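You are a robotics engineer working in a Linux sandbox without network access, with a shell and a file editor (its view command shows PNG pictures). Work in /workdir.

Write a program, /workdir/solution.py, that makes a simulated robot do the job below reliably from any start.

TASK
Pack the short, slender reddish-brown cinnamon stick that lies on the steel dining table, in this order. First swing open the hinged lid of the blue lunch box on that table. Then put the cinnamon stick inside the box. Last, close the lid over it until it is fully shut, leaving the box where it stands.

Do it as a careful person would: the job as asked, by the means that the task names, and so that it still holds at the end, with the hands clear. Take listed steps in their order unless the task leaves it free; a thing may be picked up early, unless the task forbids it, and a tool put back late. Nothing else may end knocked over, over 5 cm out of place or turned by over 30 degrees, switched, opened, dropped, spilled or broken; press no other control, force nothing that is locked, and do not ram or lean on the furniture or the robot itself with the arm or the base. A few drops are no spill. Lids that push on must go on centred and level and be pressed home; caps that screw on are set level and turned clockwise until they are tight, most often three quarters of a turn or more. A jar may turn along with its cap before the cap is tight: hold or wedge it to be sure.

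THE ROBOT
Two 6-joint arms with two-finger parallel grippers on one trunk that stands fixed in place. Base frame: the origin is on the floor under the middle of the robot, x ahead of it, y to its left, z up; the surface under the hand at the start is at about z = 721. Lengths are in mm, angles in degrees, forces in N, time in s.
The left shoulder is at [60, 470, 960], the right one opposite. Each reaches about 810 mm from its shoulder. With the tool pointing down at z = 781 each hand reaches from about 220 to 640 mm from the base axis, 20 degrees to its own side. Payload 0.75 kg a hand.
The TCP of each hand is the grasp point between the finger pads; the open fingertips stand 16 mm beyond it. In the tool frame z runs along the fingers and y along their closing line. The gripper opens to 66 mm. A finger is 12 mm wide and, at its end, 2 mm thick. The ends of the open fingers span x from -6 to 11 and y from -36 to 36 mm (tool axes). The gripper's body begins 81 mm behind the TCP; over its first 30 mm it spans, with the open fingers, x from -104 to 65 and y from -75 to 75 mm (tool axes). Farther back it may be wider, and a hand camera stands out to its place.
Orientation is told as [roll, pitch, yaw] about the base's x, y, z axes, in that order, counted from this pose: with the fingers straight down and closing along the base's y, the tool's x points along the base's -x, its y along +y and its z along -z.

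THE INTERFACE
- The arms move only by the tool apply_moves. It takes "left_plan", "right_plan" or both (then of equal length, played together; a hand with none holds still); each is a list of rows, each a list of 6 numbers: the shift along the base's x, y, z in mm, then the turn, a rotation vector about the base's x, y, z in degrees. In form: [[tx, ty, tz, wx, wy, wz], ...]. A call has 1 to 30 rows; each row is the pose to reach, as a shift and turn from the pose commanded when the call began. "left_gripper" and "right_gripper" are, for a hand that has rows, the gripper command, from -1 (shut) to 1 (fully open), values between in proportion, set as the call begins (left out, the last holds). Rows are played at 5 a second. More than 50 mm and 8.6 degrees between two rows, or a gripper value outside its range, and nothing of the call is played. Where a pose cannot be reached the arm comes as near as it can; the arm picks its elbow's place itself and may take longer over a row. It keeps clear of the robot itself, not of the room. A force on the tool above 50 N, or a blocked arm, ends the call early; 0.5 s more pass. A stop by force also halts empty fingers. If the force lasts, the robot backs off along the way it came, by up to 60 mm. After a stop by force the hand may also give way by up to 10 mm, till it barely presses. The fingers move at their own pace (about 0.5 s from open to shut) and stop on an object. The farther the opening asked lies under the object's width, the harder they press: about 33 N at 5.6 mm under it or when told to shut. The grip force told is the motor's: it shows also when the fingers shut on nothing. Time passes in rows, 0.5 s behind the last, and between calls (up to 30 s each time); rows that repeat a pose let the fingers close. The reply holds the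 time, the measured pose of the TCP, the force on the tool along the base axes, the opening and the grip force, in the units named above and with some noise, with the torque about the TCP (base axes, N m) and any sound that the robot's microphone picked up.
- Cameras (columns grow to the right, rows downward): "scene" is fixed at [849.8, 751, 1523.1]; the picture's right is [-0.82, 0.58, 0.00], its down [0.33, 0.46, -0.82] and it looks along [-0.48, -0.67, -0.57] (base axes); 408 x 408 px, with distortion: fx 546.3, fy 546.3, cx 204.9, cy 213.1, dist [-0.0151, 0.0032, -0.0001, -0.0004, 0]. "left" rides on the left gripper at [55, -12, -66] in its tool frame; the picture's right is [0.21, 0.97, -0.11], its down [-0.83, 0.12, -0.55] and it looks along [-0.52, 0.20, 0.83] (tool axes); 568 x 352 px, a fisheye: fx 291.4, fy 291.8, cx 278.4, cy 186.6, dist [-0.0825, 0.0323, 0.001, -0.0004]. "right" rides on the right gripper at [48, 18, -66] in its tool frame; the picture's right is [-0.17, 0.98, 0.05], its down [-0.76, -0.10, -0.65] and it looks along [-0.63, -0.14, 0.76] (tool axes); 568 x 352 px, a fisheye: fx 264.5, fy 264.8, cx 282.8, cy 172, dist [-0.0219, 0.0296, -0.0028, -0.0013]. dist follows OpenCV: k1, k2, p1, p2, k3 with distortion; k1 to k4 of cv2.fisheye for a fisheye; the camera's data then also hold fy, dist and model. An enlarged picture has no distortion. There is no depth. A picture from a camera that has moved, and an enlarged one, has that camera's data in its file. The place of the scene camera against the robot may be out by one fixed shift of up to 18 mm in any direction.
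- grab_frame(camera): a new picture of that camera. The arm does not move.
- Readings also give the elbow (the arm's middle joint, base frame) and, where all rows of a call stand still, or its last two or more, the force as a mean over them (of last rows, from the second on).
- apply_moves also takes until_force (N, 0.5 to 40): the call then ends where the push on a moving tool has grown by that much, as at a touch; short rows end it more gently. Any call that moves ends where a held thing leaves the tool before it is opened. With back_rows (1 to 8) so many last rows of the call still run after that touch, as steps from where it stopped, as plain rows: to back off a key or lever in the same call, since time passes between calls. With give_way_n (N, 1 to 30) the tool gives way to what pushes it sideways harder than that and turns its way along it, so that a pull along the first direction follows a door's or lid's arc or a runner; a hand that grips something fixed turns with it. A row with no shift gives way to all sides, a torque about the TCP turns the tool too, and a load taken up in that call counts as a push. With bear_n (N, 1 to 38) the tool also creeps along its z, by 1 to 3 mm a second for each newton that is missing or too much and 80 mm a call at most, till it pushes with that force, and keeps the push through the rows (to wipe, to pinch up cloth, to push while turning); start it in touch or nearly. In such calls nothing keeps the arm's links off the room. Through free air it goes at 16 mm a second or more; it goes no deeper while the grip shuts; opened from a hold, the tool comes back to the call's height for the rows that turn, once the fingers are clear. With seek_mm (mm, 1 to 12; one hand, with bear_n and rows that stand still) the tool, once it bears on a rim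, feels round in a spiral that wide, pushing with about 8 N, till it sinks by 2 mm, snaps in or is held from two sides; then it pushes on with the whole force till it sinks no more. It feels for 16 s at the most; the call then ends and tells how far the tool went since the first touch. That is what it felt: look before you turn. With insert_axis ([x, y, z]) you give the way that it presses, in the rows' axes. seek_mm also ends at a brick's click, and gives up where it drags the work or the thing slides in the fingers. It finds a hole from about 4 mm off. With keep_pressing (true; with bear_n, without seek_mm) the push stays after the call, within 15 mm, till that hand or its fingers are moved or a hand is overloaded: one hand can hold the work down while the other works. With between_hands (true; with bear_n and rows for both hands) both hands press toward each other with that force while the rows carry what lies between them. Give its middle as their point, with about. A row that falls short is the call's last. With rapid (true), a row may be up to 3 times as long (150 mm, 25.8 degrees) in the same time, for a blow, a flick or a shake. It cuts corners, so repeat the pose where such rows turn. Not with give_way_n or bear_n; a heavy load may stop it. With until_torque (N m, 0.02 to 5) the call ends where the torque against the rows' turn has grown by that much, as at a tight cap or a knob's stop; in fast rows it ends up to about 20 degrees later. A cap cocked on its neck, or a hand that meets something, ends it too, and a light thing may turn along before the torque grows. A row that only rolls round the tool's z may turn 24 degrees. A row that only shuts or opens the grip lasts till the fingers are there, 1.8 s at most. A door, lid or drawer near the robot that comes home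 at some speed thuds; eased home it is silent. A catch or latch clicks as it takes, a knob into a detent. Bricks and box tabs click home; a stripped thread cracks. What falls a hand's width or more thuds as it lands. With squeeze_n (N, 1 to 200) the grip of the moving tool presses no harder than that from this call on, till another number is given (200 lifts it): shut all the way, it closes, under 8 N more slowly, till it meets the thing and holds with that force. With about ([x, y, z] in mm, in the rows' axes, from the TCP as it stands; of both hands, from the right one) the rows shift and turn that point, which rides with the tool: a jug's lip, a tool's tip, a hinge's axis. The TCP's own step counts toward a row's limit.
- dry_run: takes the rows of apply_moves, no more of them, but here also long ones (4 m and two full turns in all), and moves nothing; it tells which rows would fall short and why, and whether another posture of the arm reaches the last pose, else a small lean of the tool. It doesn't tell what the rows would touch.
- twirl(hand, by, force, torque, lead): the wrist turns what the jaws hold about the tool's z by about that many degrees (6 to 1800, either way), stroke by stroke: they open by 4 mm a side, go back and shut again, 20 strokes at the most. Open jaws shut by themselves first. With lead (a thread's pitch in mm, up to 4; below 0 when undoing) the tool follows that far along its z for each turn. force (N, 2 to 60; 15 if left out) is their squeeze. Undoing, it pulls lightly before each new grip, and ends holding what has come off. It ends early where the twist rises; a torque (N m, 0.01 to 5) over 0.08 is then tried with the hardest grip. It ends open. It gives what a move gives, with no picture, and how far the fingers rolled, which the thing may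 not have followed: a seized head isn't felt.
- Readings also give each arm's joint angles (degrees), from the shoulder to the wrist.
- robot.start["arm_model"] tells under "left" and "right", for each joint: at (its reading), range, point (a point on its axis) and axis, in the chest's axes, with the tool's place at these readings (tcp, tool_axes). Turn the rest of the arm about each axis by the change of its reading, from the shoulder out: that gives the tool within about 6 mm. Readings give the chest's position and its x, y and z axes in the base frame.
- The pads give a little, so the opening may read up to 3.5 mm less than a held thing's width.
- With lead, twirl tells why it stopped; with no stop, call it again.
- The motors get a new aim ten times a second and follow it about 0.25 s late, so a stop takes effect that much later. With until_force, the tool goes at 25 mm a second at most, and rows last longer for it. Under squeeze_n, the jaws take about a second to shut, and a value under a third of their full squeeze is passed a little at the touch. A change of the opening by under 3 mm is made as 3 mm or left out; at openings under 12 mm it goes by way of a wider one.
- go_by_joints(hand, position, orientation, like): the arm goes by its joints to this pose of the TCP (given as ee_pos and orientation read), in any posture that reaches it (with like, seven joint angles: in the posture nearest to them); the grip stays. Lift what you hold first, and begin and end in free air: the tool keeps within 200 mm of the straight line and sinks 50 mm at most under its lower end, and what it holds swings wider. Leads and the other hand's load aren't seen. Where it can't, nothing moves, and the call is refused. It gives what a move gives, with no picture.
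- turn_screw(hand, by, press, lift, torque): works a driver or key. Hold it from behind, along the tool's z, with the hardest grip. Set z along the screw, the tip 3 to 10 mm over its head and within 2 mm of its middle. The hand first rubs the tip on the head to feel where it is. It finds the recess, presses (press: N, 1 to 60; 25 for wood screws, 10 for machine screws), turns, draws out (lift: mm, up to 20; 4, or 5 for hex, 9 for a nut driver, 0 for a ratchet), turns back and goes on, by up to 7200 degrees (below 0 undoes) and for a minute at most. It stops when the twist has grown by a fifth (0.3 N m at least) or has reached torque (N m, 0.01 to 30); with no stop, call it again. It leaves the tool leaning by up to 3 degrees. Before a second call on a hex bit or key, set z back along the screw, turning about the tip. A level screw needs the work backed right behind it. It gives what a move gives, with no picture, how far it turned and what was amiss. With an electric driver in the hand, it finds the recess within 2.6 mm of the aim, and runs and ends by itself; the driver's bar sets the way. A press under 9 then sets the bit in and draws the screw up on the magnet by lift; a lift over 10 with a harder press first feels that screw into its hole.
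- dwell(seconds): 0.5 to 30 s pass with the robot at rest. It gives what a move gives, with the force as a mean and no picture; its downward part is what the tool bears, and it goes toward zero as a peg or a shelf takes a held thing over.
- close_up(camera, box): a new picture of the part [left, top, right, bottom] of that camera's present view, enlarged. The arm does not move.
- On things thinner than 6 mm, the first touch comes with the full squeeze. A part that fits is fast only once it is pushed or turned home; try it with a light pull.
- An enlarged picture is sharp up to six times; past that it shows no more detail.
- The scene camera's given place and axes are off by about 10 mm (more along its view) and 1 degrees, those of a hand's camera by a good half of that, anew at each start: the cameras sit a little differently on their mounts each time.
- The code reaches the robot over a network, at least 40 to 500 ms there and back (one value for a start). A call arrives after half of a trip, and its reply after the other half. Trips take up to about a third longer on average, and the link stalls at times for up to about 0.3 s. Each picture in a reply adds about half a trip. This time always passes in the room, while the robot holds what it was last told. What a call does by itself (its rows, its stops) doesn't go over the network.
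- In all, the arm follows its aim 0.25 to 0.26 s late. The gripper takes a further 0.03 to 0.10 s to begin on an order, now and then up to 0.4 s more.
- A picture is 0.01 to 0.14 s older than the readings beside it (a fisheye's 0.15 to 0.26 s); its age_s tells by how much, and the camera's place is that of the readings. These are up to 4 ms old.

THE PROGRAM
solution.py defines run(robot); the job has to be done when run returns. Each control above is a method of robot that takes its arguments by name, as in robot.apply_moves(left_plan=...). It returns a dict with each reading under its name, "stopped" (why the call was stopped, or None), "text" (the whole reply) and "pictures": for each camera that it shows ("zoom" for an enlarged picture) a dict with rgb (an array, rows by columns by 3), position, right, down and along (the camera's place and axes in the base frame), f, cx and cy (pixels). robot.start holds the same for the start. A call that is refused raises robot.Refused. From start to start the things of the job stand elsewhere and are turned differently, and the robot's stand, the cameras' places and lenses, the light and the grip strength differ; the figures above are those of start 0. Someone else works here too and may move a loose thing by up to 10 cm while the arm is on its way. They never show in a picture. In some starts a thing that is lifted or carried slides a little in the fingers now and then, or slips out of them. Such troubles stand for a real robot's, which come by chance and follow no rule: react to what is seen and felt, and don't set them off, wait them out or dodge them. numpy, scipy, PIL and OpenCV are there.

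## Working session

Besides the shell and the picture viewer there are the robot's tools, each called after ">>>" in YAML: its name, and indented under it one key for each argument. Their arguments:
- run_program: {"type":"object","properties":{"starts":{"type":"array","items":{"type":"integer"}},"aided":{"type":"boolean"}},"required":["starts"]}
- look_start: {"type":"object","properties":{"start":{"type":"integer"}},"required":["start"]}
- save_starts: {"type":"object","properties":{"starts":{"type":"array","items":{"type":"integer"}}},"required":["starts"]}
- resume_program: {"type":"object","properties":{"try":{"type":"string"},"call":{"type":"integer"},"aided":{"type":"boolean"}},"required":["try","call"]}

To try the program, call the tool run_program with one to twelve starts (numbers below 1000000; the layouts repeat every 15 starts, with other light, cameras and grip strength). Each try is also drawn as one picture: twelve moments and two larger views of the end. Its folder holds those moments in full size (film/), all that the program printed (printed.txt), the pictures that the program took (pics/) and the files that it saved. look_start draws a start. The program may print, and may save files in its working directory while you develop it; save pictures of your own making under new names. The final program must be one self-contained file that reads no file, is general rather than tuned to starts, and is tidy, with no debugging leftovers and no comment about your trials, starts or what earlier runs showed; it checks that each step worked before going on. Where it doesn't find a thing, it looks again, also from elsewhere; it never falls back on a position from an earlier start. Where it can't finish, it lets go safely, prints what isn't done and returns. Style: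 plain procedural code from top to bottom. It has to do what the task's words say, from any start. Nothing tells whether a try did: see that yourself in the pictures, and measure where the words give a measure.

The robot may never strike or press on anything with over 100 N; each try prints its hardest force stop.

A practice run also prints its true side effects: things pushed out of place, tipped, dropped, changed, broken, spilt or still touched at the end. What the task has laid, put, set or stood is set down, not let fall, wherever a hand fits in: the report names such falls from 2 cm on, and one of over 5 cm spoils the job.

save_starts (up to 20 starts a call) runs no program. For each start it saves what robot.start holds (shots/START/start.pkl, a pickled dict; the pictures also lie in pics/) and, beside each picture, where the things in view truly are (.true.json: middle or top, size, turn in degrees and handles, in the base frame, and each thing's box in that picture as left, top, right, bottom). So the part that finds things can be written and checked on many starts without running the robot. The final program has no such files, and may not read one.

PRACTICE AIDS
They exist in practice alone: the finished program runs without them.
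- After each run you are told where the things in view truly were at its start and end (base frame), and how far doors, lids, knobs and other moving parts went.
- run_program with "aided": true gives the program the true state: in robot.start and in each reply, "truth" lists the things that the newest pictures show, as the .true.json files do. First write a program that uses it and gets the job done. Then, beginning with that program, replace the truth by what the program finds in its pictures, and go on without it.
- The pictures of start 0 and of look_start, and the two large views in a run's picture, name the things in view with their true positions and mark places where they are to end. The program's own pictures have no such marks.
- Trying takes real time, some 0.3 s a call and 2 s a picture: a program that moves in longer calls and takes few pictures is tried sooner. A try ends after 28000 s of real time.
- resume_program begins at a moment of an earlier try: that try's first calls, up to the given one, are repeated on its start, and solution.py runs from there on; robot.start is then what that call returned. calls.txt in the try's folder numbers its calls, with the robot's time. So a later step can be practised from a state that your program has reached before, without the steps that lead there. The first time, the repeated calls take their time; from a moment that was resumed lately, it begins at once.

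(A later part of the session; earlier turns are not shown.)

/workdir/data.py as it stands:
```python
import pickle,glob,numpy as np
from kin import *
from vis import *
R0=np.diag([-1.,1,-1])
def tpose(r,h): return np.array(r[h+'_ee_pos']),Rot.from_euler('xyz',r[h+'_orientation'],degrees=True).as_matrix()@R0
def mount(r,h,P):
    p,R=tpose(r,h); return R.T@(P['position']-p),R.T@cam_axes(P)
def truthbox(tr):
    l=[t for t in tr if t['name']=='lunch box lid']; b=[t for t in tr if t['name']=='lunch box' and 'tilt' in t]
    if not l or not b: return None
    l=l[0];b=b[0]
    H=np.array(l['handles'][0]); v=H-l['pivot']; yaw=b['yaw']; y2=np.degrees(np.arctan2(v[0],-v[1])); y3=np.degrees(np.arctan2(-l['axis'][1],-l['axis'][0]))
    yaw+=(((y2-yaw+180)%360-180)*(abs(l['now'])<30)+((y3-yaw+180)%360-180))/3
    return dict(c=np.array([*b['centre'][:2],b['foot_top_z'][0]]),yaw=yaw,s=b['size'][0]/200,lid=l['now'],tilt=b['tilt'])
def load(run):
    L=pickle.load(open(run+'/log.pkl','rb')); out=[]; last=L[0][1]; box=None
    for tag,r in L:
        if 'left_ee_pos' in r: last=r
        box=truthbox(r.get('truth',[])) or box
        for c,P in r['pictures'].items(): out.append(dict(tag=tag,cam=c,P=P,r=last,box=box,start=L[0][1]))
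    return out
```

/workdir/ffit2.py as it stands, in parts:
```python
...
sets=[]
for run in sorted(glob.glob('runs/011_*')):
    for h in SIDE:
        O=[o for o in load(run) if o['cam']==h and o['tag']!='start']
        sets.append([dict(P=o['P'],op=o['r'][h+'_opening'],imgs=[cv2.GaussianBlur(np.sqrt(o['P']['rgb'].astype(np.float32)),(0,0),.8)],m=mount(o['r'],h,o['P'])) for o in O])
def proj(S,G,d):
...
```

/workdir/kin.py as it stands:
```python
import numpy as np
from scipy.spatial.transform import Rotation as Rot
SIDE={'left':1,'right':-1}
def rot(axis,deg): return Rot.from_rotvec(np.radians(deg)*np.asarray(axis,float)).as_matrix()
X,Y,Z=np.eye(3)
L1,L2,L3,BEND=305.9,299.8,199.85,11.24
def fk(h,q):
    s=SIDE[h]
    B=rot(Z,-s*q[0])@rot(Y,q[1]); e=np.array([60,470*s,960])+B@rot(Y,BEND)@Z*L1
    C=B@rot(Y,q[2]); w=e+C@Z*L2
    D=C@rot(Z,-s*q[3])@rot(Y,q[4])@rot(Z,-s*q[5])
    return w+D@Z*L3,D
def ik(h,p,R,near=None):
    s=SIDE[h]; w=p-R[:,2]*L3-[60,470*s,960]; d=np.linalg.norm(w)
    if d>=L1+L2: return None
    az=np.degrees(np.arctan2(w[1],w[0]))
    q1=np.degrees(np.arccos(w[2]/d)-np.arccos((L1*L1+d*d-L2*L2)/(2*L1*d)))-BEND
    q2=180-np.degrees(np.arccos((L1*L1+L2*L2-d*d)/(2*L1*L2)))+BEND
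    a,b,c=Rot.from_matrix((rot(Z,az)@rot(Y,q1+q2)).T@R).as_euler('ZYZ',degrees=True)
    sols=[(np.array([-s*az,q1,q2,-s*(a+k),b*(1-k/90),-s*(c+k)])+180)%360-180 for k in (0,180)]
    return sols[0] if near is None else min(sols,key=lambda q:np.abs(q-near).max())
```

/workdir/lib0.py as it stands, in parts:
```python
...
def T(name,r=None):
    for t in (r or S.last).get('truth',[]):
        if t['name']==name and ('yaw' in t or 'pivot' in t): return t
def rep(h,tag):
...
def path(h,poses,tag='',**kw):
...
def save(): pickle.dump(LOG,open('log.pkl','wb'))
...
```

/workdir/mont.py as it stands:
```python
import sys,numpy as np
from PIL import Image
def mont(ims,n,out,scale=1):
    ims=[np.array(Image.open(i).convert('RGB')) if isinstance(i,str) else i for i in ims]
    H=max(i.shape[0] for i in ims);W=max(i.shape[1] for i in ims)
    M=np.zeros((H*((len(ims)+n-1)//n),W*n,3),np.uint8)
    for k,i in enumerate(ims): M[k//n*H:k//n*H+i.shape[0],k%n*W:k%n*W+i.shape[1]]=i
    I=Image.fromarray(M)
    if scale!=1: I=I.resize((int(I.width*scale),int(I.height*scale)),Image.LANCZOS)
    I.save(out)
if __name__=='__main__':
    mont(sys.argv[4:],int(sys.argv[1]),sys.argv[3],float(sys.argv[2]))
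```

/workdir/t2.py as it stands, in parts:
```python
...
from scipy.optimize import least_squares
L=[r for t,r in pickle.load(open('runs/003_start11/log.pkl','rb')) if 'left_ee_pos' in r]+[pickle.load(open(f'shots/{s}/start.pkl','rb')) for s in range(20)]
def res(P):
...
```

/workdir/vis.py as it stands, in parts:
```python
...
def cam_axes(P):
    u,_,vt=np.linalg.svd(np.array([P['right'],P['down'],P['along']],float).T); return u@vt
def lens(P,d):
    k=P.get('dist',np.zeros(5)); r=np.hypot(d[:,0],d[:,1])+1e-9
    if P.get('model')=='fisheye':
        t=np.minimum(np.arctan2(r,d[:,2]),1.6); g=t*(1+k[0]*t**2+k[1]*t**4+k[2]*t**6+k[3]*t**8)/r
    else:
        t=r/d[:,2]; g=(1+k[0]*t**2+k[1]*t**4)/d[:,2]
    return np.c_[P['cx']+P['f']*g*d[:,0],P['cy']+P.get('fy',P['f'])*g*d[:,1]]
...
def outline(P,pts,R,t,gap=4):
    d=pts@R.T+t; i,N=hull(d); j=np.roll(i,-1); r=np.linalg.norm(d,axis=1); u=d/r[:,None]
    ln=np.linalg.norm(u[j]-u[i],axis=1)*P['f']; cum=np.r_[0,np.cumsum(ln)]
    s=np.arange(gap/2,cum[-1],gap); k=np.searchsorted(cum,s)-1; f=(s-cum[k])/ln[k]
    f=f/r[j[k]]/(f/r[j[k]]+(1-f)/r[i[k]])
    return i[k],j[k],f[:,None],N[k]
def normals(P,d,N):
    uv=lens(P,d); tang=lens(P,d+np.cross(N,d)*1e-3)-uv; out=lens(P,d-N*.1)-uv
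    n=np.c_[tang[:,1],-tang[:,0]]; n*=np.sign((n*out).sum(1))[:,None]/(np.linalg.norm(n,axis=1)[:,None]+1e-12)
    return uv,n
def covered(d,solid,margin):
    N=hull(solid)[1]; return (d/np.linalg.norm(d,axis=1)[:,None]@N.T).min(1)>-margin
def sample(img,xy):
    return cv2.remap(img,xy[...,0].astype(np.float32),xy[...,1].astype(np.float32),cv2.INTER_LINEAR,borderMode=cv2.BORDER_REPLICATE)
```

View /workdir/pics/a.png

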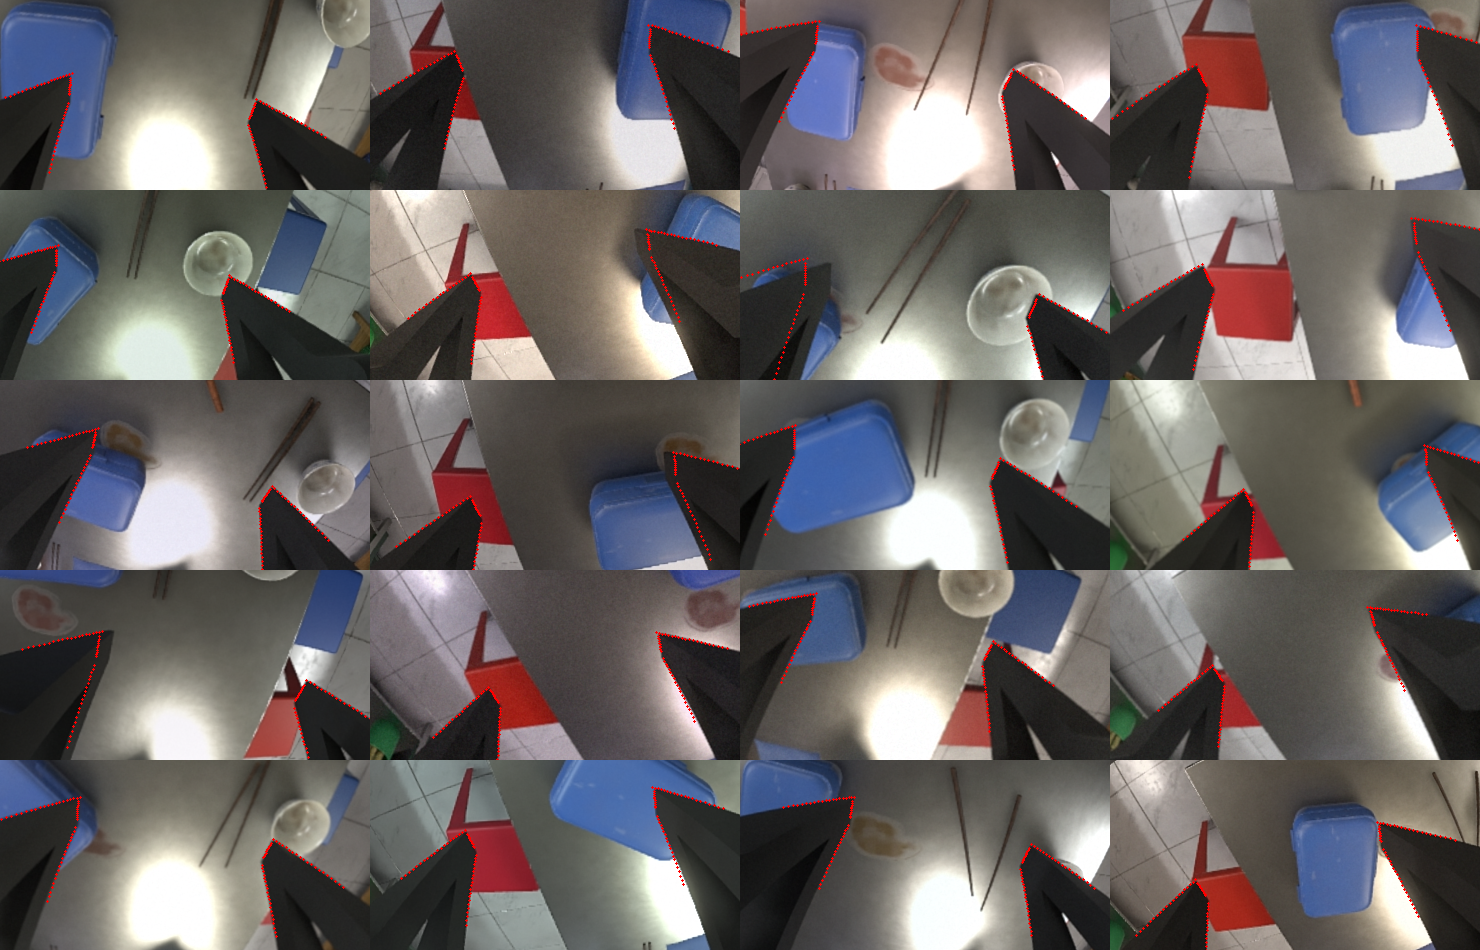

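View /workdir/pics/b.png

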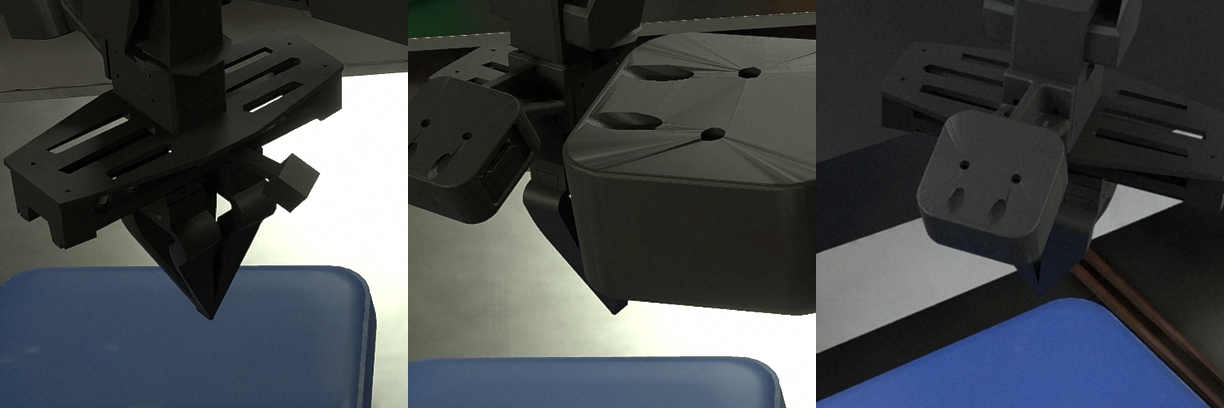

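```bash
cd /workdir; sed -i "s/('yaw' in t or 'pivot' in t)/('tilt' in t or 'pivot' in t)/" lib0.py; rm -rf runs/011_start14; time python3 ffit2.py
```

```text
[  4.58 -10.98  14.11  -1.58   1.02   1.02  13.13]
[  4.68 -11.8   13.98  -1.54   1.29   0.96  13.87]
[  4.64 -11.93  13.9   -1.58   1.29   0.95  13.98]
[  4.65 -11.81  13.95  -1.54   1.25   0.95  13.91]
[[  0.32   0.59   1.3    0.23  -0.06  -0.37]
 [ -0.97  -0.14  -5.71  -0.52   0.13  -0.16]
 [-11.56  -3.09   4.52   0.17  -0.37  -0.09]
 [  2.55   1.25   1.06   0.19   0.24  -0.84]]
[np.float64(0.28), np.float64(0.48), np.float64(0.26), np.float64(0.26)]
[65.9, 40.0, 17.0, 0.0]
real	0m9.499s
user	0m12.194s
sys	0m0.432s
```

```bash
cd /workdir; python3 - <<'E'
from mont import *
I=np.array(Image.open('pics/a.png'))
ims=[(255*(I[r*190:r*190+160,c*370+20:c*370+330]/255.)**.6).astype(np.uint8) for r in (0,) for c in range(4)]
mont(ims,2,'pics/b.png',2.2)
E
```

```text
(no output)
```

View /workdir/pics/b.png

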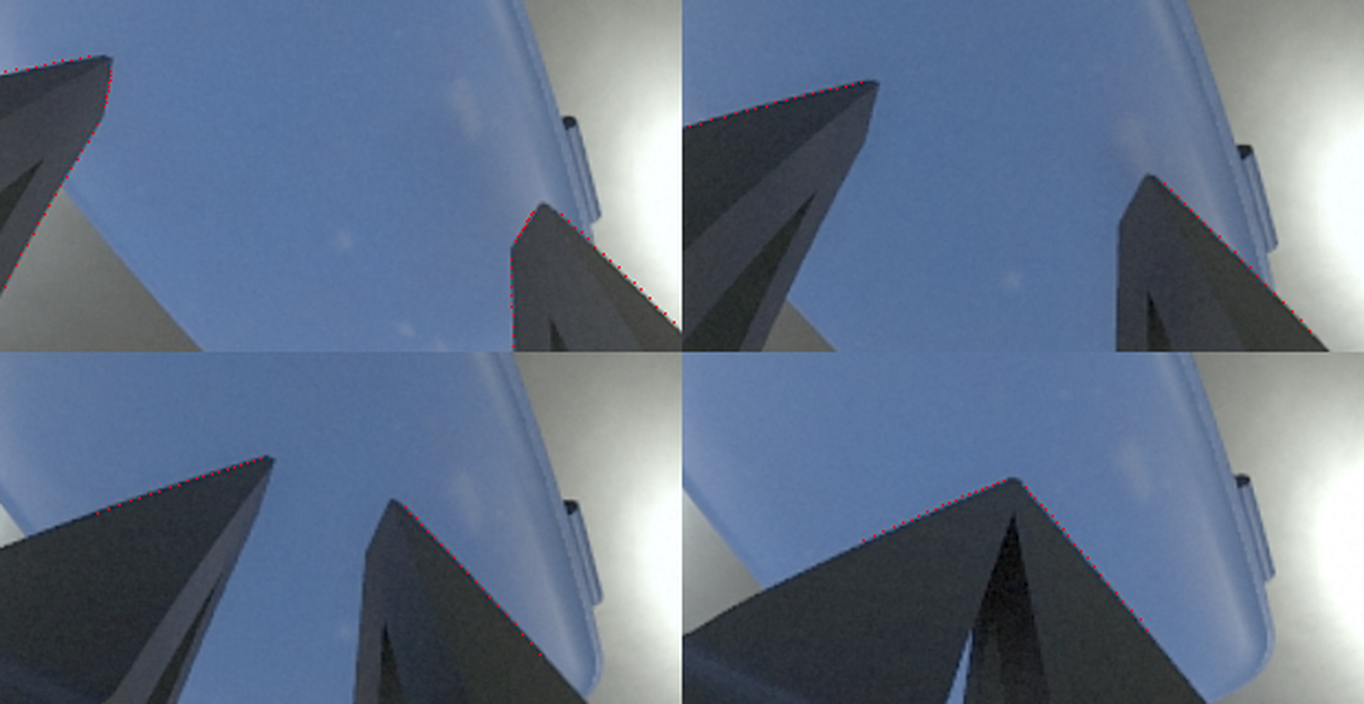

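```bash
cd /workdir; cat >> vis.py <<'E'
def finger(sg,op):
    y=op/2
    return np.array([[-1.25,y-1.5,16],[8.05,y-1.5,16],[-1.25,y+.95,16],[8.05,y+.95,16],[-11.8,y+1.25,-14],[18,y+1.25,-14],[-8,y+13.9,-14],[13.95,y+13.9,-14],
                     [-26,y+5,-55],[30,y+5,-50],[-20,y+28,-45],[23,y+28,-42],[-26,y+5,-80],[26,y+5,-80],[26,y+28,-80],[-26,y+28,-80]])*[1,sg,1]
def finger_edges(op):
    pts=[];tan=[];ins=[]
    for sg in (1,-1):
        F=finger(sg,op)
        for a,b,fs in ((4,0,np.linspace(0,.95,15)),(0,1,np.linspace(.2,.8,8)),(3,7,np.linspace(.05,1,15))):
            for f in fs: pts.append(F[a]+(F[b]-F[a])*f); tan.append(F[b]-F[a]); ins.append(F[:8].mean(0))
    return np.array(pts),np.array(tan),np.array(ins)
def seat_camera(Ps,c,A,op=66):
    P=Ps[0]; imgs=[cv2.GaussianBlur(p['rgb'].astype(np.float32),(0,0),.8) for p in Ps]
    pts,tan,ins=finger_edges(op)
    def px(x,d): return lens(P,(x-c-d[:3])@Rot.from_rotvec(d[3:],degrees=True).as_matrix()@A)
    def nrm(d):
        uv=px(pts,d); t=px(pts+tan*.01,d)-uv; n=np.c_[t[:,1],-t[:,0]]
        return n*(np.sign(((uv-px(ins,d))*n).sum(1))/np.linalg.norm(n,axis=1))[:,None]
    def strength(uv,n,w):
        o=0
        for I in imgs:
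            a,b=sample(I,uv+n*w),sample(I,uv-n*w); o=o+np.sqrt(np.maximum(a-b,0).max(-1)/(b.max(-1)+25))
        return o/len(imgs)
    n=nrm(np.zeros(6)); g=np.arange(-14,14.1,.8); best=(-1,None)
    for z in np.arange(-21,21.1,1.5):
        D=np.stack(np.meshgrid(g,g,[z]),-1).reshape(-1,3)
        sc=np.minimum(strength(lens(P,(((pts-c)@A)[None,::2]-D[:,None]).reshape(-1,3)).reshape(len(D),-1,2),n[::2],2.5),1).mean(1)
        if sc.max()>best[0]: best=(sc.max(),np.r_[A@D[sc.argmax()],0,0,0])
    d=best[1]
    for rad in (6,3):
        uv,n=px(pts,d),nrm(d); ts=np.arange(-rad,rad+.1,.25); xy=uv[:,None]+n[:,None]*ts[:,None]
        sc=sum(np.sqrt(np.maximum(sample(I,xy+n[:,None]*1.2)-sample(I,xy-n[:,None]*1.2),0).max(-1)) for I in imgs)
        e=uv+n*ts[sc.argmax(1)][:,None]
        f=least_squares(lambda d:np.r_[((px(pts,d)-e)*n).sum(1),d[:3]/8,d[3:]*3],d,loss='cauchy'); d=f.x
    return c+d[:3],Rot.from_rotvec(d[3:],degrees=True).as_matrix()@A,np.mean(np.abs(f.fun[:-6])<1.3),d
def ring(hl,hw,r,z,k=7):
    t=np.linspace(0,np.pi/2,k); q=np.c_[hl-r+r*np.cos(t),hw-r+r*np.sin(t),np.full(k,z)]
    return np.concatenate([q,q[::-1]*[-1,1,1],q*[-1,-1,1],q[::-1]*[1,-1,1]])
def bar(x0,x1,y,z,r):
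    t=np.arange(10)*np.pi/5
    return np.array([[x,y+r*np.cos(a),z+r*np.sin(a)] for x in (x0,x1) for a in t])
def block(x,y,z): return np.array([[a,b,c] for a in x for b in y for c in z],float)
def edge_score(I,uv,n,rad,w=1.3):
    ts=np.arange(-rad,rad+.01,max(.25,rad/40)); xy=uv[:,None]+n[:,None]*ts[:,None]
    a,b=sample(I,xy-n[:,None]*w),sample(I,xy+n[:,None]*w)
    ai,bo=sample(I,xy-n[:,None]*(w+2)),sample(I,xy+n[:,None]*(w+2))
    blue=lambda c:c[...,2]-c[...,0]
    drop=np.clip((blue(ai)-blue(bo))/(np.abs(blue(ai))+10),0,.6)
    sc=np.sqrt(np.linalg.norm(a-b,axis=-1))*drop*np.clip(blue(ai)/(ai[...,2]+10)*5,0,1)
    k=sc.argmax(1); peak=np.linalg.norm(a-b,axis=-1)*(np.abs(ts-ts[k][:,None])<=2)
    return ts[peak.argmax(1)],sc.max(1)
E
cat > bfit.py <<'E'
from data import *
from mont import mont
import os
names='hl0 hw0 r0 hl1 hw1 z1 hw2 r2 z2 z3 in4 z4 in5 z5 in6 z6 in7 z7 lipx lipy lipz lipr flx fly flz0 flz1 hx0 hx1 hy hz hr'.split()
B0=np.array([91,57,17, 94,60,3, 65.5,23,41, 43, 2,60, 5,63, 10,67, 25,69, 33,69,48,3.5, 25,74,25,41, 38,76,67.5,42.6,3.])
def parts(B):
    g=dict(zip(names,B)); globals().update(g)
    body=np.concatenate([ring(hl0,hw0,r0,0),ring(hl1,hw1,r0+hl1-hl0,z1),ring(100,hw2,r2,z2),ring(100,hw2,r2,z3)]+[ring(100-i,hw2-i,max(r2-i,8),z) for i,z in ((in4,z4),(in5,z5),(in6,z6),(in7,z7))])
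    return [body,np.r_[bar(-lipx,lipx,-lipy,lipz,lipr),bar(-lipx,lipx,-64,lipz,lipr)],block((-flx,flx),(-fly,-fly+2.5),(flz0,flz1)),bar(hx0,hx1,hy,hz,hr),bar(-hx0,-hx1,hy,hz,hr)]
def cam(o,x):
    R=Rot.from_rotvec(x[3:],degrees=True).as_matrix(); return R@o['R'],R@o['t']+x[:3]
def measure(o,PT,rad):
    P=o['P']; R,t=cam(o,o['x']); H,W=P['rgb'].shape[:2]; out=[]; off=0
    for k,pts in enumerate(PT):
        i,j,f,N=outline(P,pts,R,t,4 if k==0 else 3); d=(pts[i]*(1-f)+pts[j]*f)@R.T+t
        if len(d) and (k==0 or rad<9):
            uv,n=normals(P,d,N); ok=(uv>6).all(1)&(uv<[W-7,H-7]).all(1)&(d[:,2]>0)
            if o['cam']!='zoom': ok&=np.hypot(uv[:,0]-W/2,uv[:,1]-H/2)<270
            for m,other in enumerate(PT):
                if m!=k: ok&=~covered(d,other@R.T+t,1./P['f'])
            for F in o['fing']: ok&=~covered(d,F,(5+rad*.5)/P['f'])
            if ok.any():
                ts,sc=edge_score(o['I'],uv[ok],n[ok],rad); g=sc>.8
                out.append([i[ok][g]+off,j[ok][g]+off,f[ok][g],(uv[ok]+n[ok]*ts[:,None])[g],n[ok][g]])
        off+=len(pts)
    o['m']=[np.concatenate(z) for z in zip(*out)]
def resid(o,A,x):
    i,j,f,e,n=o['m']; R,t=cam(o,x)
    return np.r_[((lens(o['P'],(A[i]*(1-f)+A[j]*f)@R.T+t)-e)*n).sum(1),x[:3]/30,x[3:]/(6 if o['cam']!='zoom' else .7)]
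if __name__=='__main__':
    O=[]
    for run in sorted(glob.glob('runs/010_*')+glob.glob('runs/011_*')+['runs/003_start11']):
        L=load(run); seat={}
        for h in SIDE:
            oo=[o for o in L if o['cam']==h and o['r'][h+'_opening']>65]
            seat[h]=seat_camera([o['P'] for o in oo[:3]],*mount(oo[0]['r'],h,oo[0]['P'])); print(run,h,seat[h][2].round(2),seat[h][3].round(1))
        for o in L:
            if o['tag']=='start' or (o['cam']=='zoom' and o['P']['f']>1900) or (o['cam']=='zoom' and o['r']['time_s']>3): continue
            if o['cam']!='zoom' and o['r'][o['cam']+'_opening']<60: continue
            P=o['P']; b=o['box']; o['run']=run
            if o['cam']=='zoom': c,A=P['position'],cam_axes(P); o['fing']=[]
            else:
                p,R=tpose(o['r'],o['cam']); mc,mA=o['seat']=seat[o['cam']][:2]; c,A=p+R@mc,R@mA; o['fing']=[(finger(sg,66)-mc)@mA for sg in (1,-1)]
            o['R']=A.T@rot(Z,b['yaw'])*b['s']; o['t']=A.T@(b['c']-c); o['x']=np.zeros(6); o['I']=cv2.GaussianBlur(P['rgb'].astype(np.float32),(0,0),.8); O.append(o)
    B=np.load('B.npy') if os.path.exists('B.npy') else B0.copy()
    for rad in (40,25,15,8,5,4,4,3,3):
        PT=parts(B); A=np.concatenate(PT)
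        for o in O:
            measure(o,PT,rad); o['x']=least_squares(lambda x:resid(o,A,x),o['x'],loss='cauchy',f_scale=max(.6,rad/6)).x
        if rad<=8:
          for it in range(3):
            A=np.concatenate(parts(B)); AB=[np.concatenate(parts(B+e*.01)) for e in np.eye(len(B))]; Hs=np.eye(len(B))*.2; gs=(B-B0)*.2
            for o in O:
                r=resid(o,A,o['x']); w=1/np.sqrt(1+(r/.7)**2); Jx=np.array([resid(o,A,o['x']+e*.01)-r for e in np.eye(6)]).T*100*w[:,None]; Jb=np.array([resid(o,a,o['x'])-r for a in AB]).T*100*w[:,None]
                K=np.linalg.pinv(Jx); o['K']=(K@Jb,K@(r*w)); Jp=Jb-Jx@(K@Jb); Hs+=Jp.T@Jp; gs+=Jp.T@(r*w)
            dB=-np.linalg.solve(Hs,gs); B+=dB
            for o in O: o['x']-=o['K'][0]@dB+o['K'][1]
    A=np.concatenate(parts(B)); print({k:round(float(v),1) for k,v in zip(names,B)}); np.save('B.npy',B)
    print(np.array([np.median(np.abs(resid(o,A,o['x']))) for o in O]).round(2))
    ims=[]
    for o in O:
        I=o['P']['rgb'].copy(); R,t=cam(o,o['x'])
        for pts in parts(B):
            i,j,f,N=outline(o['P'],pts,R,t,3)
            for u in lens(o['P'],(pts[i]*(1-f)+pts[j]*f)@R.T+t): cv2.circle(I,tuple(np.int32(u.round())),0,(255,0,0),-1)
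        for u in o['m'][3]: cv2.circle(I,tuple(np.int32(u.round())),0,(0,255,0),-1)
        ims.append(I); del o['I']
    pickle.dump(O,open('O.pkl','wb')); pickle.dump(ims,open('ims.pkl','wb'))
    mont([ims[k] for k in (1,2,4,23,24,31,32,33,26)],3,'pics/a.png')
E
time python3 bfit.py
```

```text
runs/003_start11 left 1.0 [-5.9  2.5 16.1  0.3 -0.   0. ]
runs/003_start11 right 1.0 [-5.   3.9 -3.6 -0.1 -0.  -0.8]
runs/010_start0 left 1.0 [-7.  -2.1  0.3  0.1  0.   0.2]
runs/010_start0 right 1.0 [-5.5 -7.8  9.2  0.1 -0.4 -0.4]
runs/010_start11 left 1.0 [-5.9  2.5 16.1  0.3 -0.   0. ]
runs/010_start11 right 1.0 [-5.1  3.9 -3.6 -0.1  0.  -0.8]
runs/010_start5 left 1.0 [ 1.1 -1.2  3.8 -0.1  0.4  0.1]
runs/010_start5 right 1.0 [ 0.9 -3.5  1.9 -0.2  0.2  0.2]
runs/010_start8 left 1.0 [-8.1  5.5  6.1  0.3  0.3 -0.1]
runs/010_start8 right 1.0 [ 1.1 -3.8 -2.2 -0.1  0.2  0. ]
runs/011_start15 left 1.0 [ 0.7  0.5  1.6  0.2 -0.1 -0.4]
runs/011_start15 right 1.0 [-0.8  0.1 -5.6 -0.3  0.   0. ]
runs/011_start6 left 1.0 [-11.6  -2.9   4.6   0.2  -0.2  -0.1]
runs/011_start6 right 1.0 [ 2.8  1.3  1.3  0.1  0.1 -1. ]
{'hl0': 90.2, 'hw0': 58.0, 'r0': 18.7, 'hl1': 94.5, 'hw1': 60.3, 'z1': 3.2, 'hw2': 65.8, 'r2': 25.1, 'z2': 40.1, 'z3': 43.9, 'in4': 2.8, 'z4': 64.3, 'in5': 5.0, 'z5': 63.0, 'in6': 5.9, 'z6': 67.4, 'in7': 25.5, 'z7': 68.5, 'lipx': 31.7, 'lipy': 67.4, 'lipz': 47.4, 'lipr': 4.1, 'flx': 22.8, 'fly': 68.7, 'flz0': 22.3, 'flz1': 41.0, 'hx0': 37.3, 'hx1': 74.2, 'hy': 66.7, 'hz': 40.3, 'hr': 3.8}
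[0.03 0.21 0.05 0.36 0.25 0.24 0.23 1.08 0.23 0.25 0.24 0.21 0.25 0.23
 0.25 0.23 0.18 0.23 0.17 0.23 0.21 0.22 0.22 0.23 0.23 0.29 0.21 0.23
 0.17 0.25 0.22 0.23 0.03 0.23 0.05 0.18 0.2  0.22 0.22 0.21 0.2  0.19
 0.24 0.26 0.17 0.23 0.23 0.22 0.24 0.25 0.23 0.23 0.25 0.02 0.25 0.24
 0.25 0.24 0.27 0.25 0.28 0.24 0.23 0.1  0.18 0.2  0.22 0.18 0.23 0.04
 0.22 0.06 0.37 0.2 ]
real	0m15.726s
user	0m15.545s
sys	0m0.368s
```

View /workdir/pics/a.png

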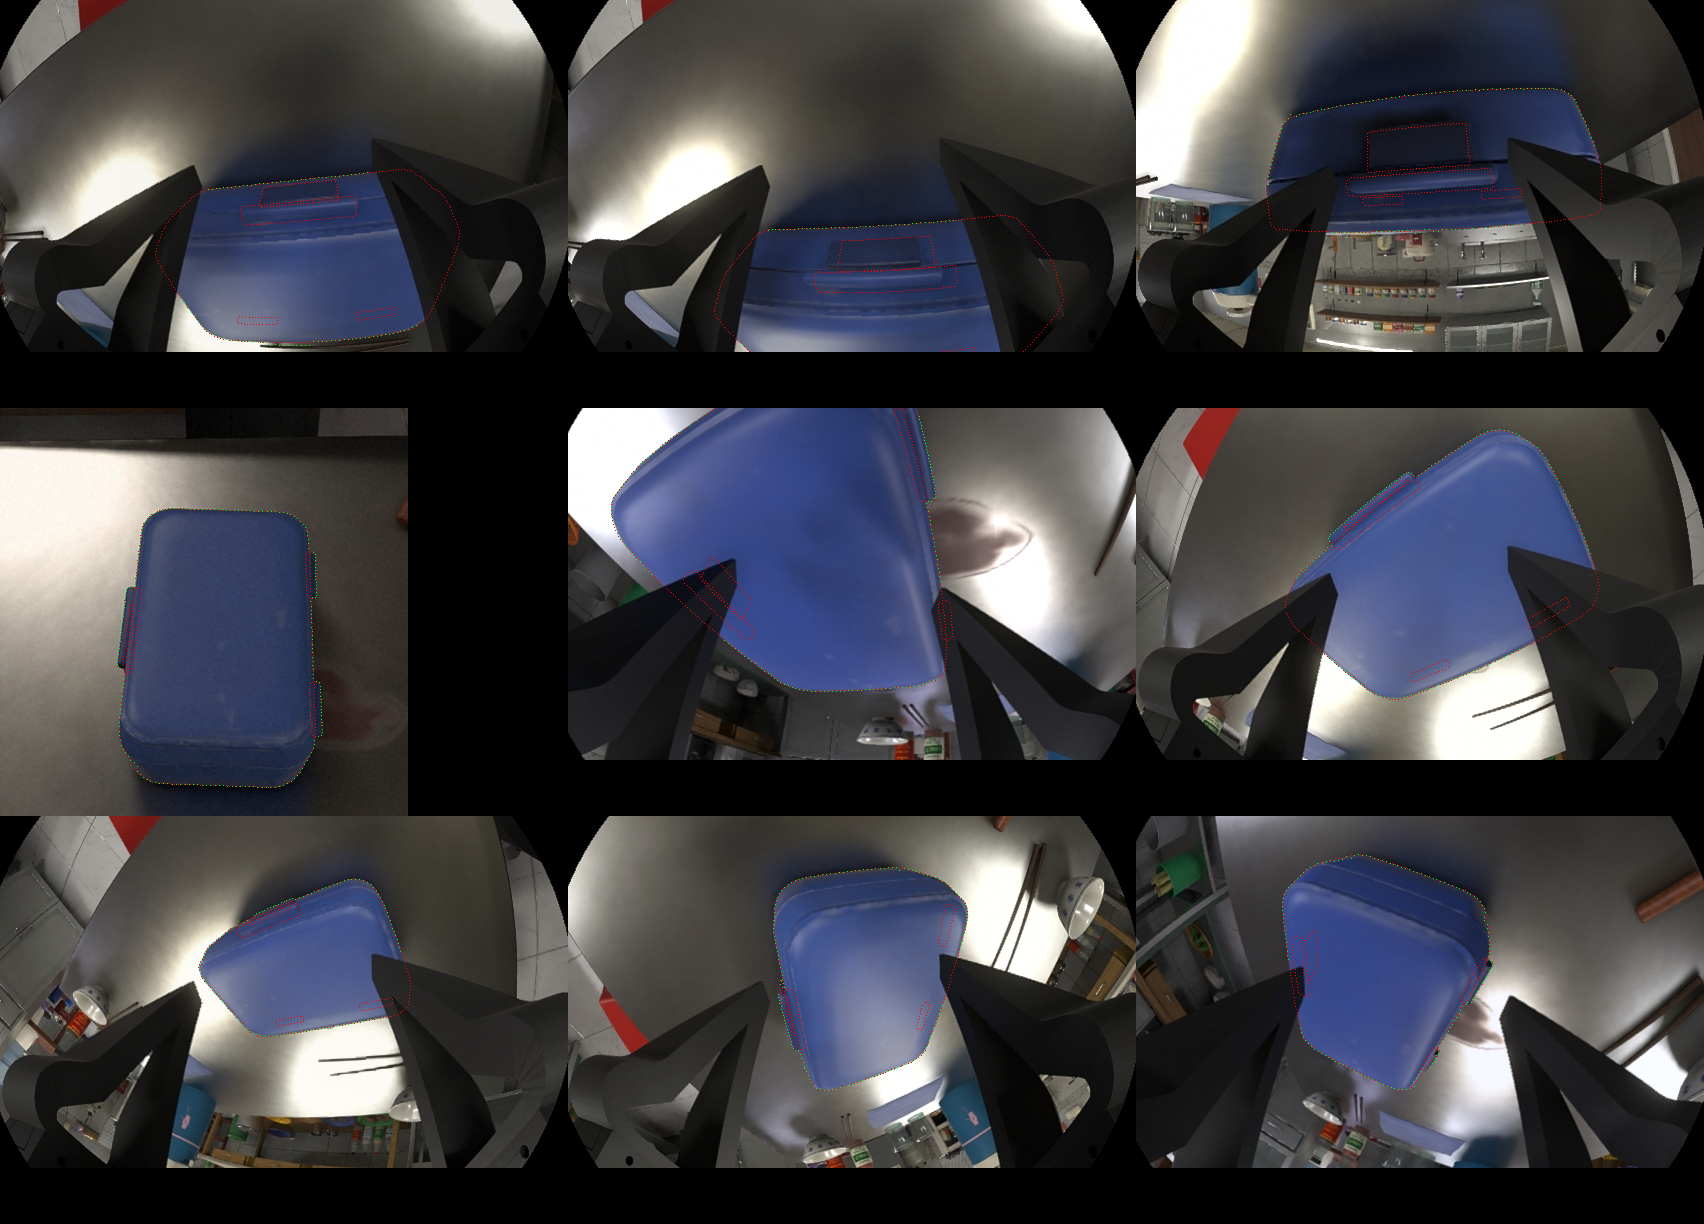

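```bash
cd /workdir; cat > afit.py <<'E'
from data import *
from bfit import cam
np.set_printoptions(suppress=True,linewidth=170)
O=[o for o in pickle.load(open('O.pkl','rb')) if o['cam']!='zoom' and '010' in o['run']]
prev={}
for o in O:
    h=o['cam']; R,t=cam(o,o['x']); b=o['box']; A=(R/b['s']@rot(Z,b['yaw']).T).T; c=b['c']-A@t; mc,mA=o['seat']; Rt=A@mA.T; pt=c-Rt@mc
    p,Rr=tpose(o['r'],h); q=ik(h,p,Rr); qt=ik(h,pt,Rt,q); key=(o['run'],h)
    q0=prev.get(key,q); prev[key]=q
    if o['run'][-2:] in('11','t5'): print(o['run'][-2:],h[0],q.round(),(pt-p).round(),Rot.from_matrix(Rt@Rr.T).as_rotvec(degrees=True).round(1),(qt-q).round(1),np.sign(q-q0).astype(int))
    o.update(q=q,pt=pt,Rt=Rt,sg=np.sign(q-q0))
def grav(h,q):
    def U(q):
        s=SIDE[h]; B=rot(Z,-s*q[0])@rot(Y,q[1]); e=B@rot(Y,BEND)@Z*L1; w=e+B@rot(Y,q[2])@Z*L2; D=fk(h,q)[1]
        return (.8*e[2]*.7+.75*(e[2]+w[2])/2+.85*(w[2]+D[2,2]*85-D[2,0]*8))*9.81e-3
    return np.array([(U(q+e*.01)-U(q))/np.radians(.01) for e in np.eye(6)])
for o in O: o['g']=grav(o['cam'],o['q'])
keys=sorted(prev)
for mode in range(5):
  def res(x):
    out=[]
    for o in O:
        k=keys.index((o['run'],o['cam'])); dq=x[18+6*k:24+6*k].copy()
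        if mode>=1: dq-=x[:6]*o['g']
        if mode in(2,4): dq-=x[6:12]*np.tanh(o['g']/.05)
        if mode>=3: dq-=x[12:18]*o['sg']
        p,R=fk(o['cam'],o['q']+dq); out.append(np.r_[p-o['pt'],Rot.from_matrix(R@o['Rt'].T).as_rotvec(degrees=True)*3])
    return np.r_[np.concatenate(out),x*.05]
  f=least_squares(res,np.zeros(18+48),loss='soft_l1',max_nfev=12); r=f.fun[:-66].reshape(-1,6)
  print(mode,(np.median(np.abs(r),0)*1.5).round(2),f.x[:18].round(2))
  if mode in(1,2): print(f.x[18:].reshape(-1,6).round(1))
E
time python3 afit.py
```

```text
11 l [50. 48. 62. -2. 52. 20.] [-2.  5.  1.] [ 0.1  0.6 -0.4] [-0.4 -1.   1.7  0.7 -0.3 -1. ] [0 0 0 0 0 0]
11 l [ 61.  38.  84. -34.  41.  55.] [ 0.  8. -1.] [ 0.7  0.9 -0.4] [-0.7 -0.8  1.3  1.3 -0.1 -1.9] [ 1 -1  1 -1 -1  1]
11 l [55. 31. 89. -3. 34. 62.] [ 0.  6. -0.] [ 0.7  0.2 -0.2] [-0.4 -0.5  0.7  0.1  0.4 -0.8] [-1 -1  1  1 -1  1]
11 l [  38.   48.   59.   15.   52. -109.] [3. 6. 1.] [-0.   1.  -0.7] [-1.   0.2 -0.7  1.2  1.7 -1.8] [-1  1 -1  1  1 -1]
11 l [  35.   25.   89.   22.   35. -128.] [ 2.  8. -1.] [-0.3  0.9 -0.6] [-1.3 -0.1  0.1  2.3  1.3 -2.9] [-1 -1  1  1 -1 -1]
11 l [44. 39. 70. 13. 58.  7.] [-1.  5.  1.] [-0.4  0.6 -0.4] [-0.6 -0.7  1.1  1.1 -0.  -1.4] [ 1  1 -1 -1  1  1]
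11 l [ 41.  42.  62.  11.  64. -34.] [1. 5. 1.] [-0.3  0.9 -0.9] [-0.9 -0.2  0.1  1.2  0.9 -1.9] [-1  1 -1 -1  1 -1]
11 r [ 44.  56.  38.  -0.  87. -18.] [-3.  4.  0.] [-0.3 -3.3  0.6] [ 1.3 -2.5  4.8 -2.6 -4.4  1.1] [0 0 0 0 0 0]
11 r [ 46.  22.  88.  -8.  55. -19.] [-4.  7.  3.] [-0.5 -3.1  1.4] [ 1.9 -0.8  1.3 -3.5 -2.   2.2] [ 1 -1  1 -1 -1 -1]
11 r [46. 26. 99. 14. 31. 29.] [-6.  7.  2.] [-0.5 -2.8  1.5] [ 1.9 -0.6  0.9 -3.8 -2.2  2.3] [-1  1  1  1 -1  1]
11 r [49. 43. 63. -5. 64. 16.] [-4.  7.  2.] [-0.2 -3.3  1.3] [ 1.7 -1.1  2.1 -3.2 -2.8  1.6] [ 1  1 -1 -1  1 -1]
11 r [ 28.  18. 119.  80.  36. -31.] [-9.  3. -3.] [-2.7 -1.6  1.3] [ 1.9 -1.1  1.  -2.5 -2.6  1. ] [-1 -1  1  1 -1 -1]
11 r [  30.   39.   66.   19.   61. -121.] [-1.  2. -0.] [-1.6 -2.3  0.8] [ 1.1 -0.7  1.2 -2.6 -1.8  0.4] [ 1  1 -1 -1  1 -1]
11 r [ 33.  24.  97.  16.  32. -97.] [-5.  4.  1.] [-0.9 -2.6  1.3] [ 1.4 -1.   1.8 -2.8 -2.7  1.1] [ 1 -1  1 -1 -1  1]
t5 l [40. 31. 95. -0. 34. -0.] [-1.  5.  1.] [-0.8  0.8  1.1] [-0.7 -0.6  0.9  1.6 -0.2 -0.5] [0 0 0 0 0 0]
t5 l [ 55.  30.  91. -21.  47.  72.] [-2.  4. -2.] [-0.4  0.9  1.1] [-0.3 -0.4  0.8  1.  -0.1  0.3] [ 1 -1 -1 -1  1  1]
t5 l [  30.   35.   80.   16.   49. -122.] [3. 5. 3.] [-1.8  1.3  0.5] [-1.4 -0.  -0.3  2.9  1.1 -2. ] [-1  1 -1  1  1 -1]
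t5 l [  17.   18.  119.   73.   26. -159.] [6. 6. 4.] [-1.5  0.5  1.1] [-1.5  0.1 -0.7  0.4  1.6  0.4] [-1 -1  1  1 -1 -1]
t5 l [ 37.  37.  59.  -2.  83. -49.] [-2.  3.  3.] [-1.7  1.5 -0.1] [-1.  -0.7  0.6  2.3  0.2 -1.4] [ 1  1 -1 -1  1  1]
t5 l [ 35.  33.  71.  -2.  69. -69.] [1. 5. 1.] [-2.3  2.1  0.2] [-1.8 -0.2  0.   3.5  0.6 -2.5] [-1 -1  1  1 -1 -1]
t5 l [41. 33. 82. -2. 59. -3.] [-1.  3.  2.] [-1.3  1.4  0.7] [-0.9 -0.6  0.6  2.2  0.2 -1.2] [ 1  1  1 -1 -1  1]
t5 r [53. 56. 45. -2. 59. 17.] [ 1. -8.  2.] [2.  2.7 0.8] [-1.7 -2.   3.4  4.7 -1.4 -3.7] [0 0 0 0 0 0]
t5 r [50. 44. 51.  7. 75. 15.] [-2. -6.  4.] [3.6 2.2 1.5] [-1.8 -2.7  4.7  4.8 -2.7 -4.4] [-1 -1  1  1  1 -1]
t5 r [ 64.  47.  61. -24.  47. 110.] [ 0. -7. -2.] [-0.1  2.7 -0.2] [-1.1 -0.7  1.   3.8  0.4 -2.6] [ 1  1  1 -1 -1  1]
t5 r [ 41.  45.  52.  13.  67. -55.] [ 2. -7.  6.] [3.6 1.8 1.1] [-2.1 -1.7  2.7  5.1 -0.9 -4.4] [-1 -1 -1  1  1 -1]
t5 r [ 54.  35.  78. -26.  41. -48.] [  1. -14.  -2.] [ 0.9  2.8 -0.3] [-2.  -1.5  2.1  4.9 -0.8 -4. ] [ 1 -1  1 -1 -1  1]
t5 r [ 67.  45.  57. -21.  50. 132.] [ 1. -9. -3.] [0.2 2.4 0.5] [-1.3 -1.5  2.7  3.5 -1.2 -2.6] [ 1  1 -1  1  1  1]
t5 r [ 57.  56.  44. -12.  63.  17.] [-1. -9. -0.] [1.5 3.2 0.9] [-1.6 -2.3  4.   4.4 -1.8 -3.3] [-1  1 -1  1  1 -1]
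0 [1.8  1.67 0.78 0.77 1.05 0.67] [0. 0. 0. 0. 0. 0. 0. 0. 0. 0. 0. 0. 0. 0. 0. 0. 0. 0.]
1 [1.59 1.43 0.74 0.81 1.27 0.5 ] [ 0.    0.02  0.19  1.02  0.25 -1.45  0.   -0.    0.   -0.   -0.    0.    0.   -0.    0.    0.    0.    0.  ]
[[ 1.4  0.1 -1.2 -3.6  0.3 -0.9]
 [-0.8 -1.9  2.   2.7 -2.4 -5.3]
 [-0.7 -0.7  0.2  1.2  0.2 -1.8]
 [ 1.5 -0.8  0.3 -2.7 -2.   1.1]
 [-1.1 -0.5 -0.4  2.4  0.4 -1.5]
 [-1.7 -1.8  1.9  4.5 -1.  -3.6]
 [ 0.4  0.3 -1.6 -1.3  1.2  2.8]
 [ 0.4 -0.8  0.3 -0.5 -1.1 -2.4]]
2 [1.63 1.4  0.73 0.82 1.31 0.5 ] [ 0.    0.02  0.2   0.58  0.33 -4.34 -0.   -0.68  0.15  0.07 -0.03  0.18 -0.   -0.   -0.   -0.   -0.    0.  ]
[[ 1.4  0.8 -1.3 -3.6  0.4 -0.9]
 [-0.8 -1.2  1.8  2.7 -2.4 -5.3]
 [-0.7 -0.   0.   1.2  0.2 -1.8]
 [ 1.5 -0.1  0.2 -2.7 -2.   1.1]
 [-1.1  0.2 -0.6  2.4  0.4 -1.5]
 [-1.7 -1.1  1.7  4.5 -1.  -3.6]
 [ 0.4  1.  -1.8 -1.3  1.2  2.8]
 [ 0.4 -0.2  0.1 -0.5 -1.1 -2.4]]
3 [1.51 1.33 0.74 0.75 1.08 0.55] [ 0.   -0.01  0.21  0.75 -0.18 -0.19 -0.    0.    0.   -0.   -0.    0.   -0.09  0.01  0.03 -0.09  0.06 -0.1 ]
4 [1.51 1.25 0.67 0.76 1.13 0.6 ] [ 0.    0.02  0.11  0.25  0.11 -0.02 -0.   -0.67  0.43  0.09 -0.07 -0.14 -0.1   0.02  0.03 -0.1   0.04 -0.12]
real	0m17.384s
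user	0m22.432s
sys	0m0.080s
```

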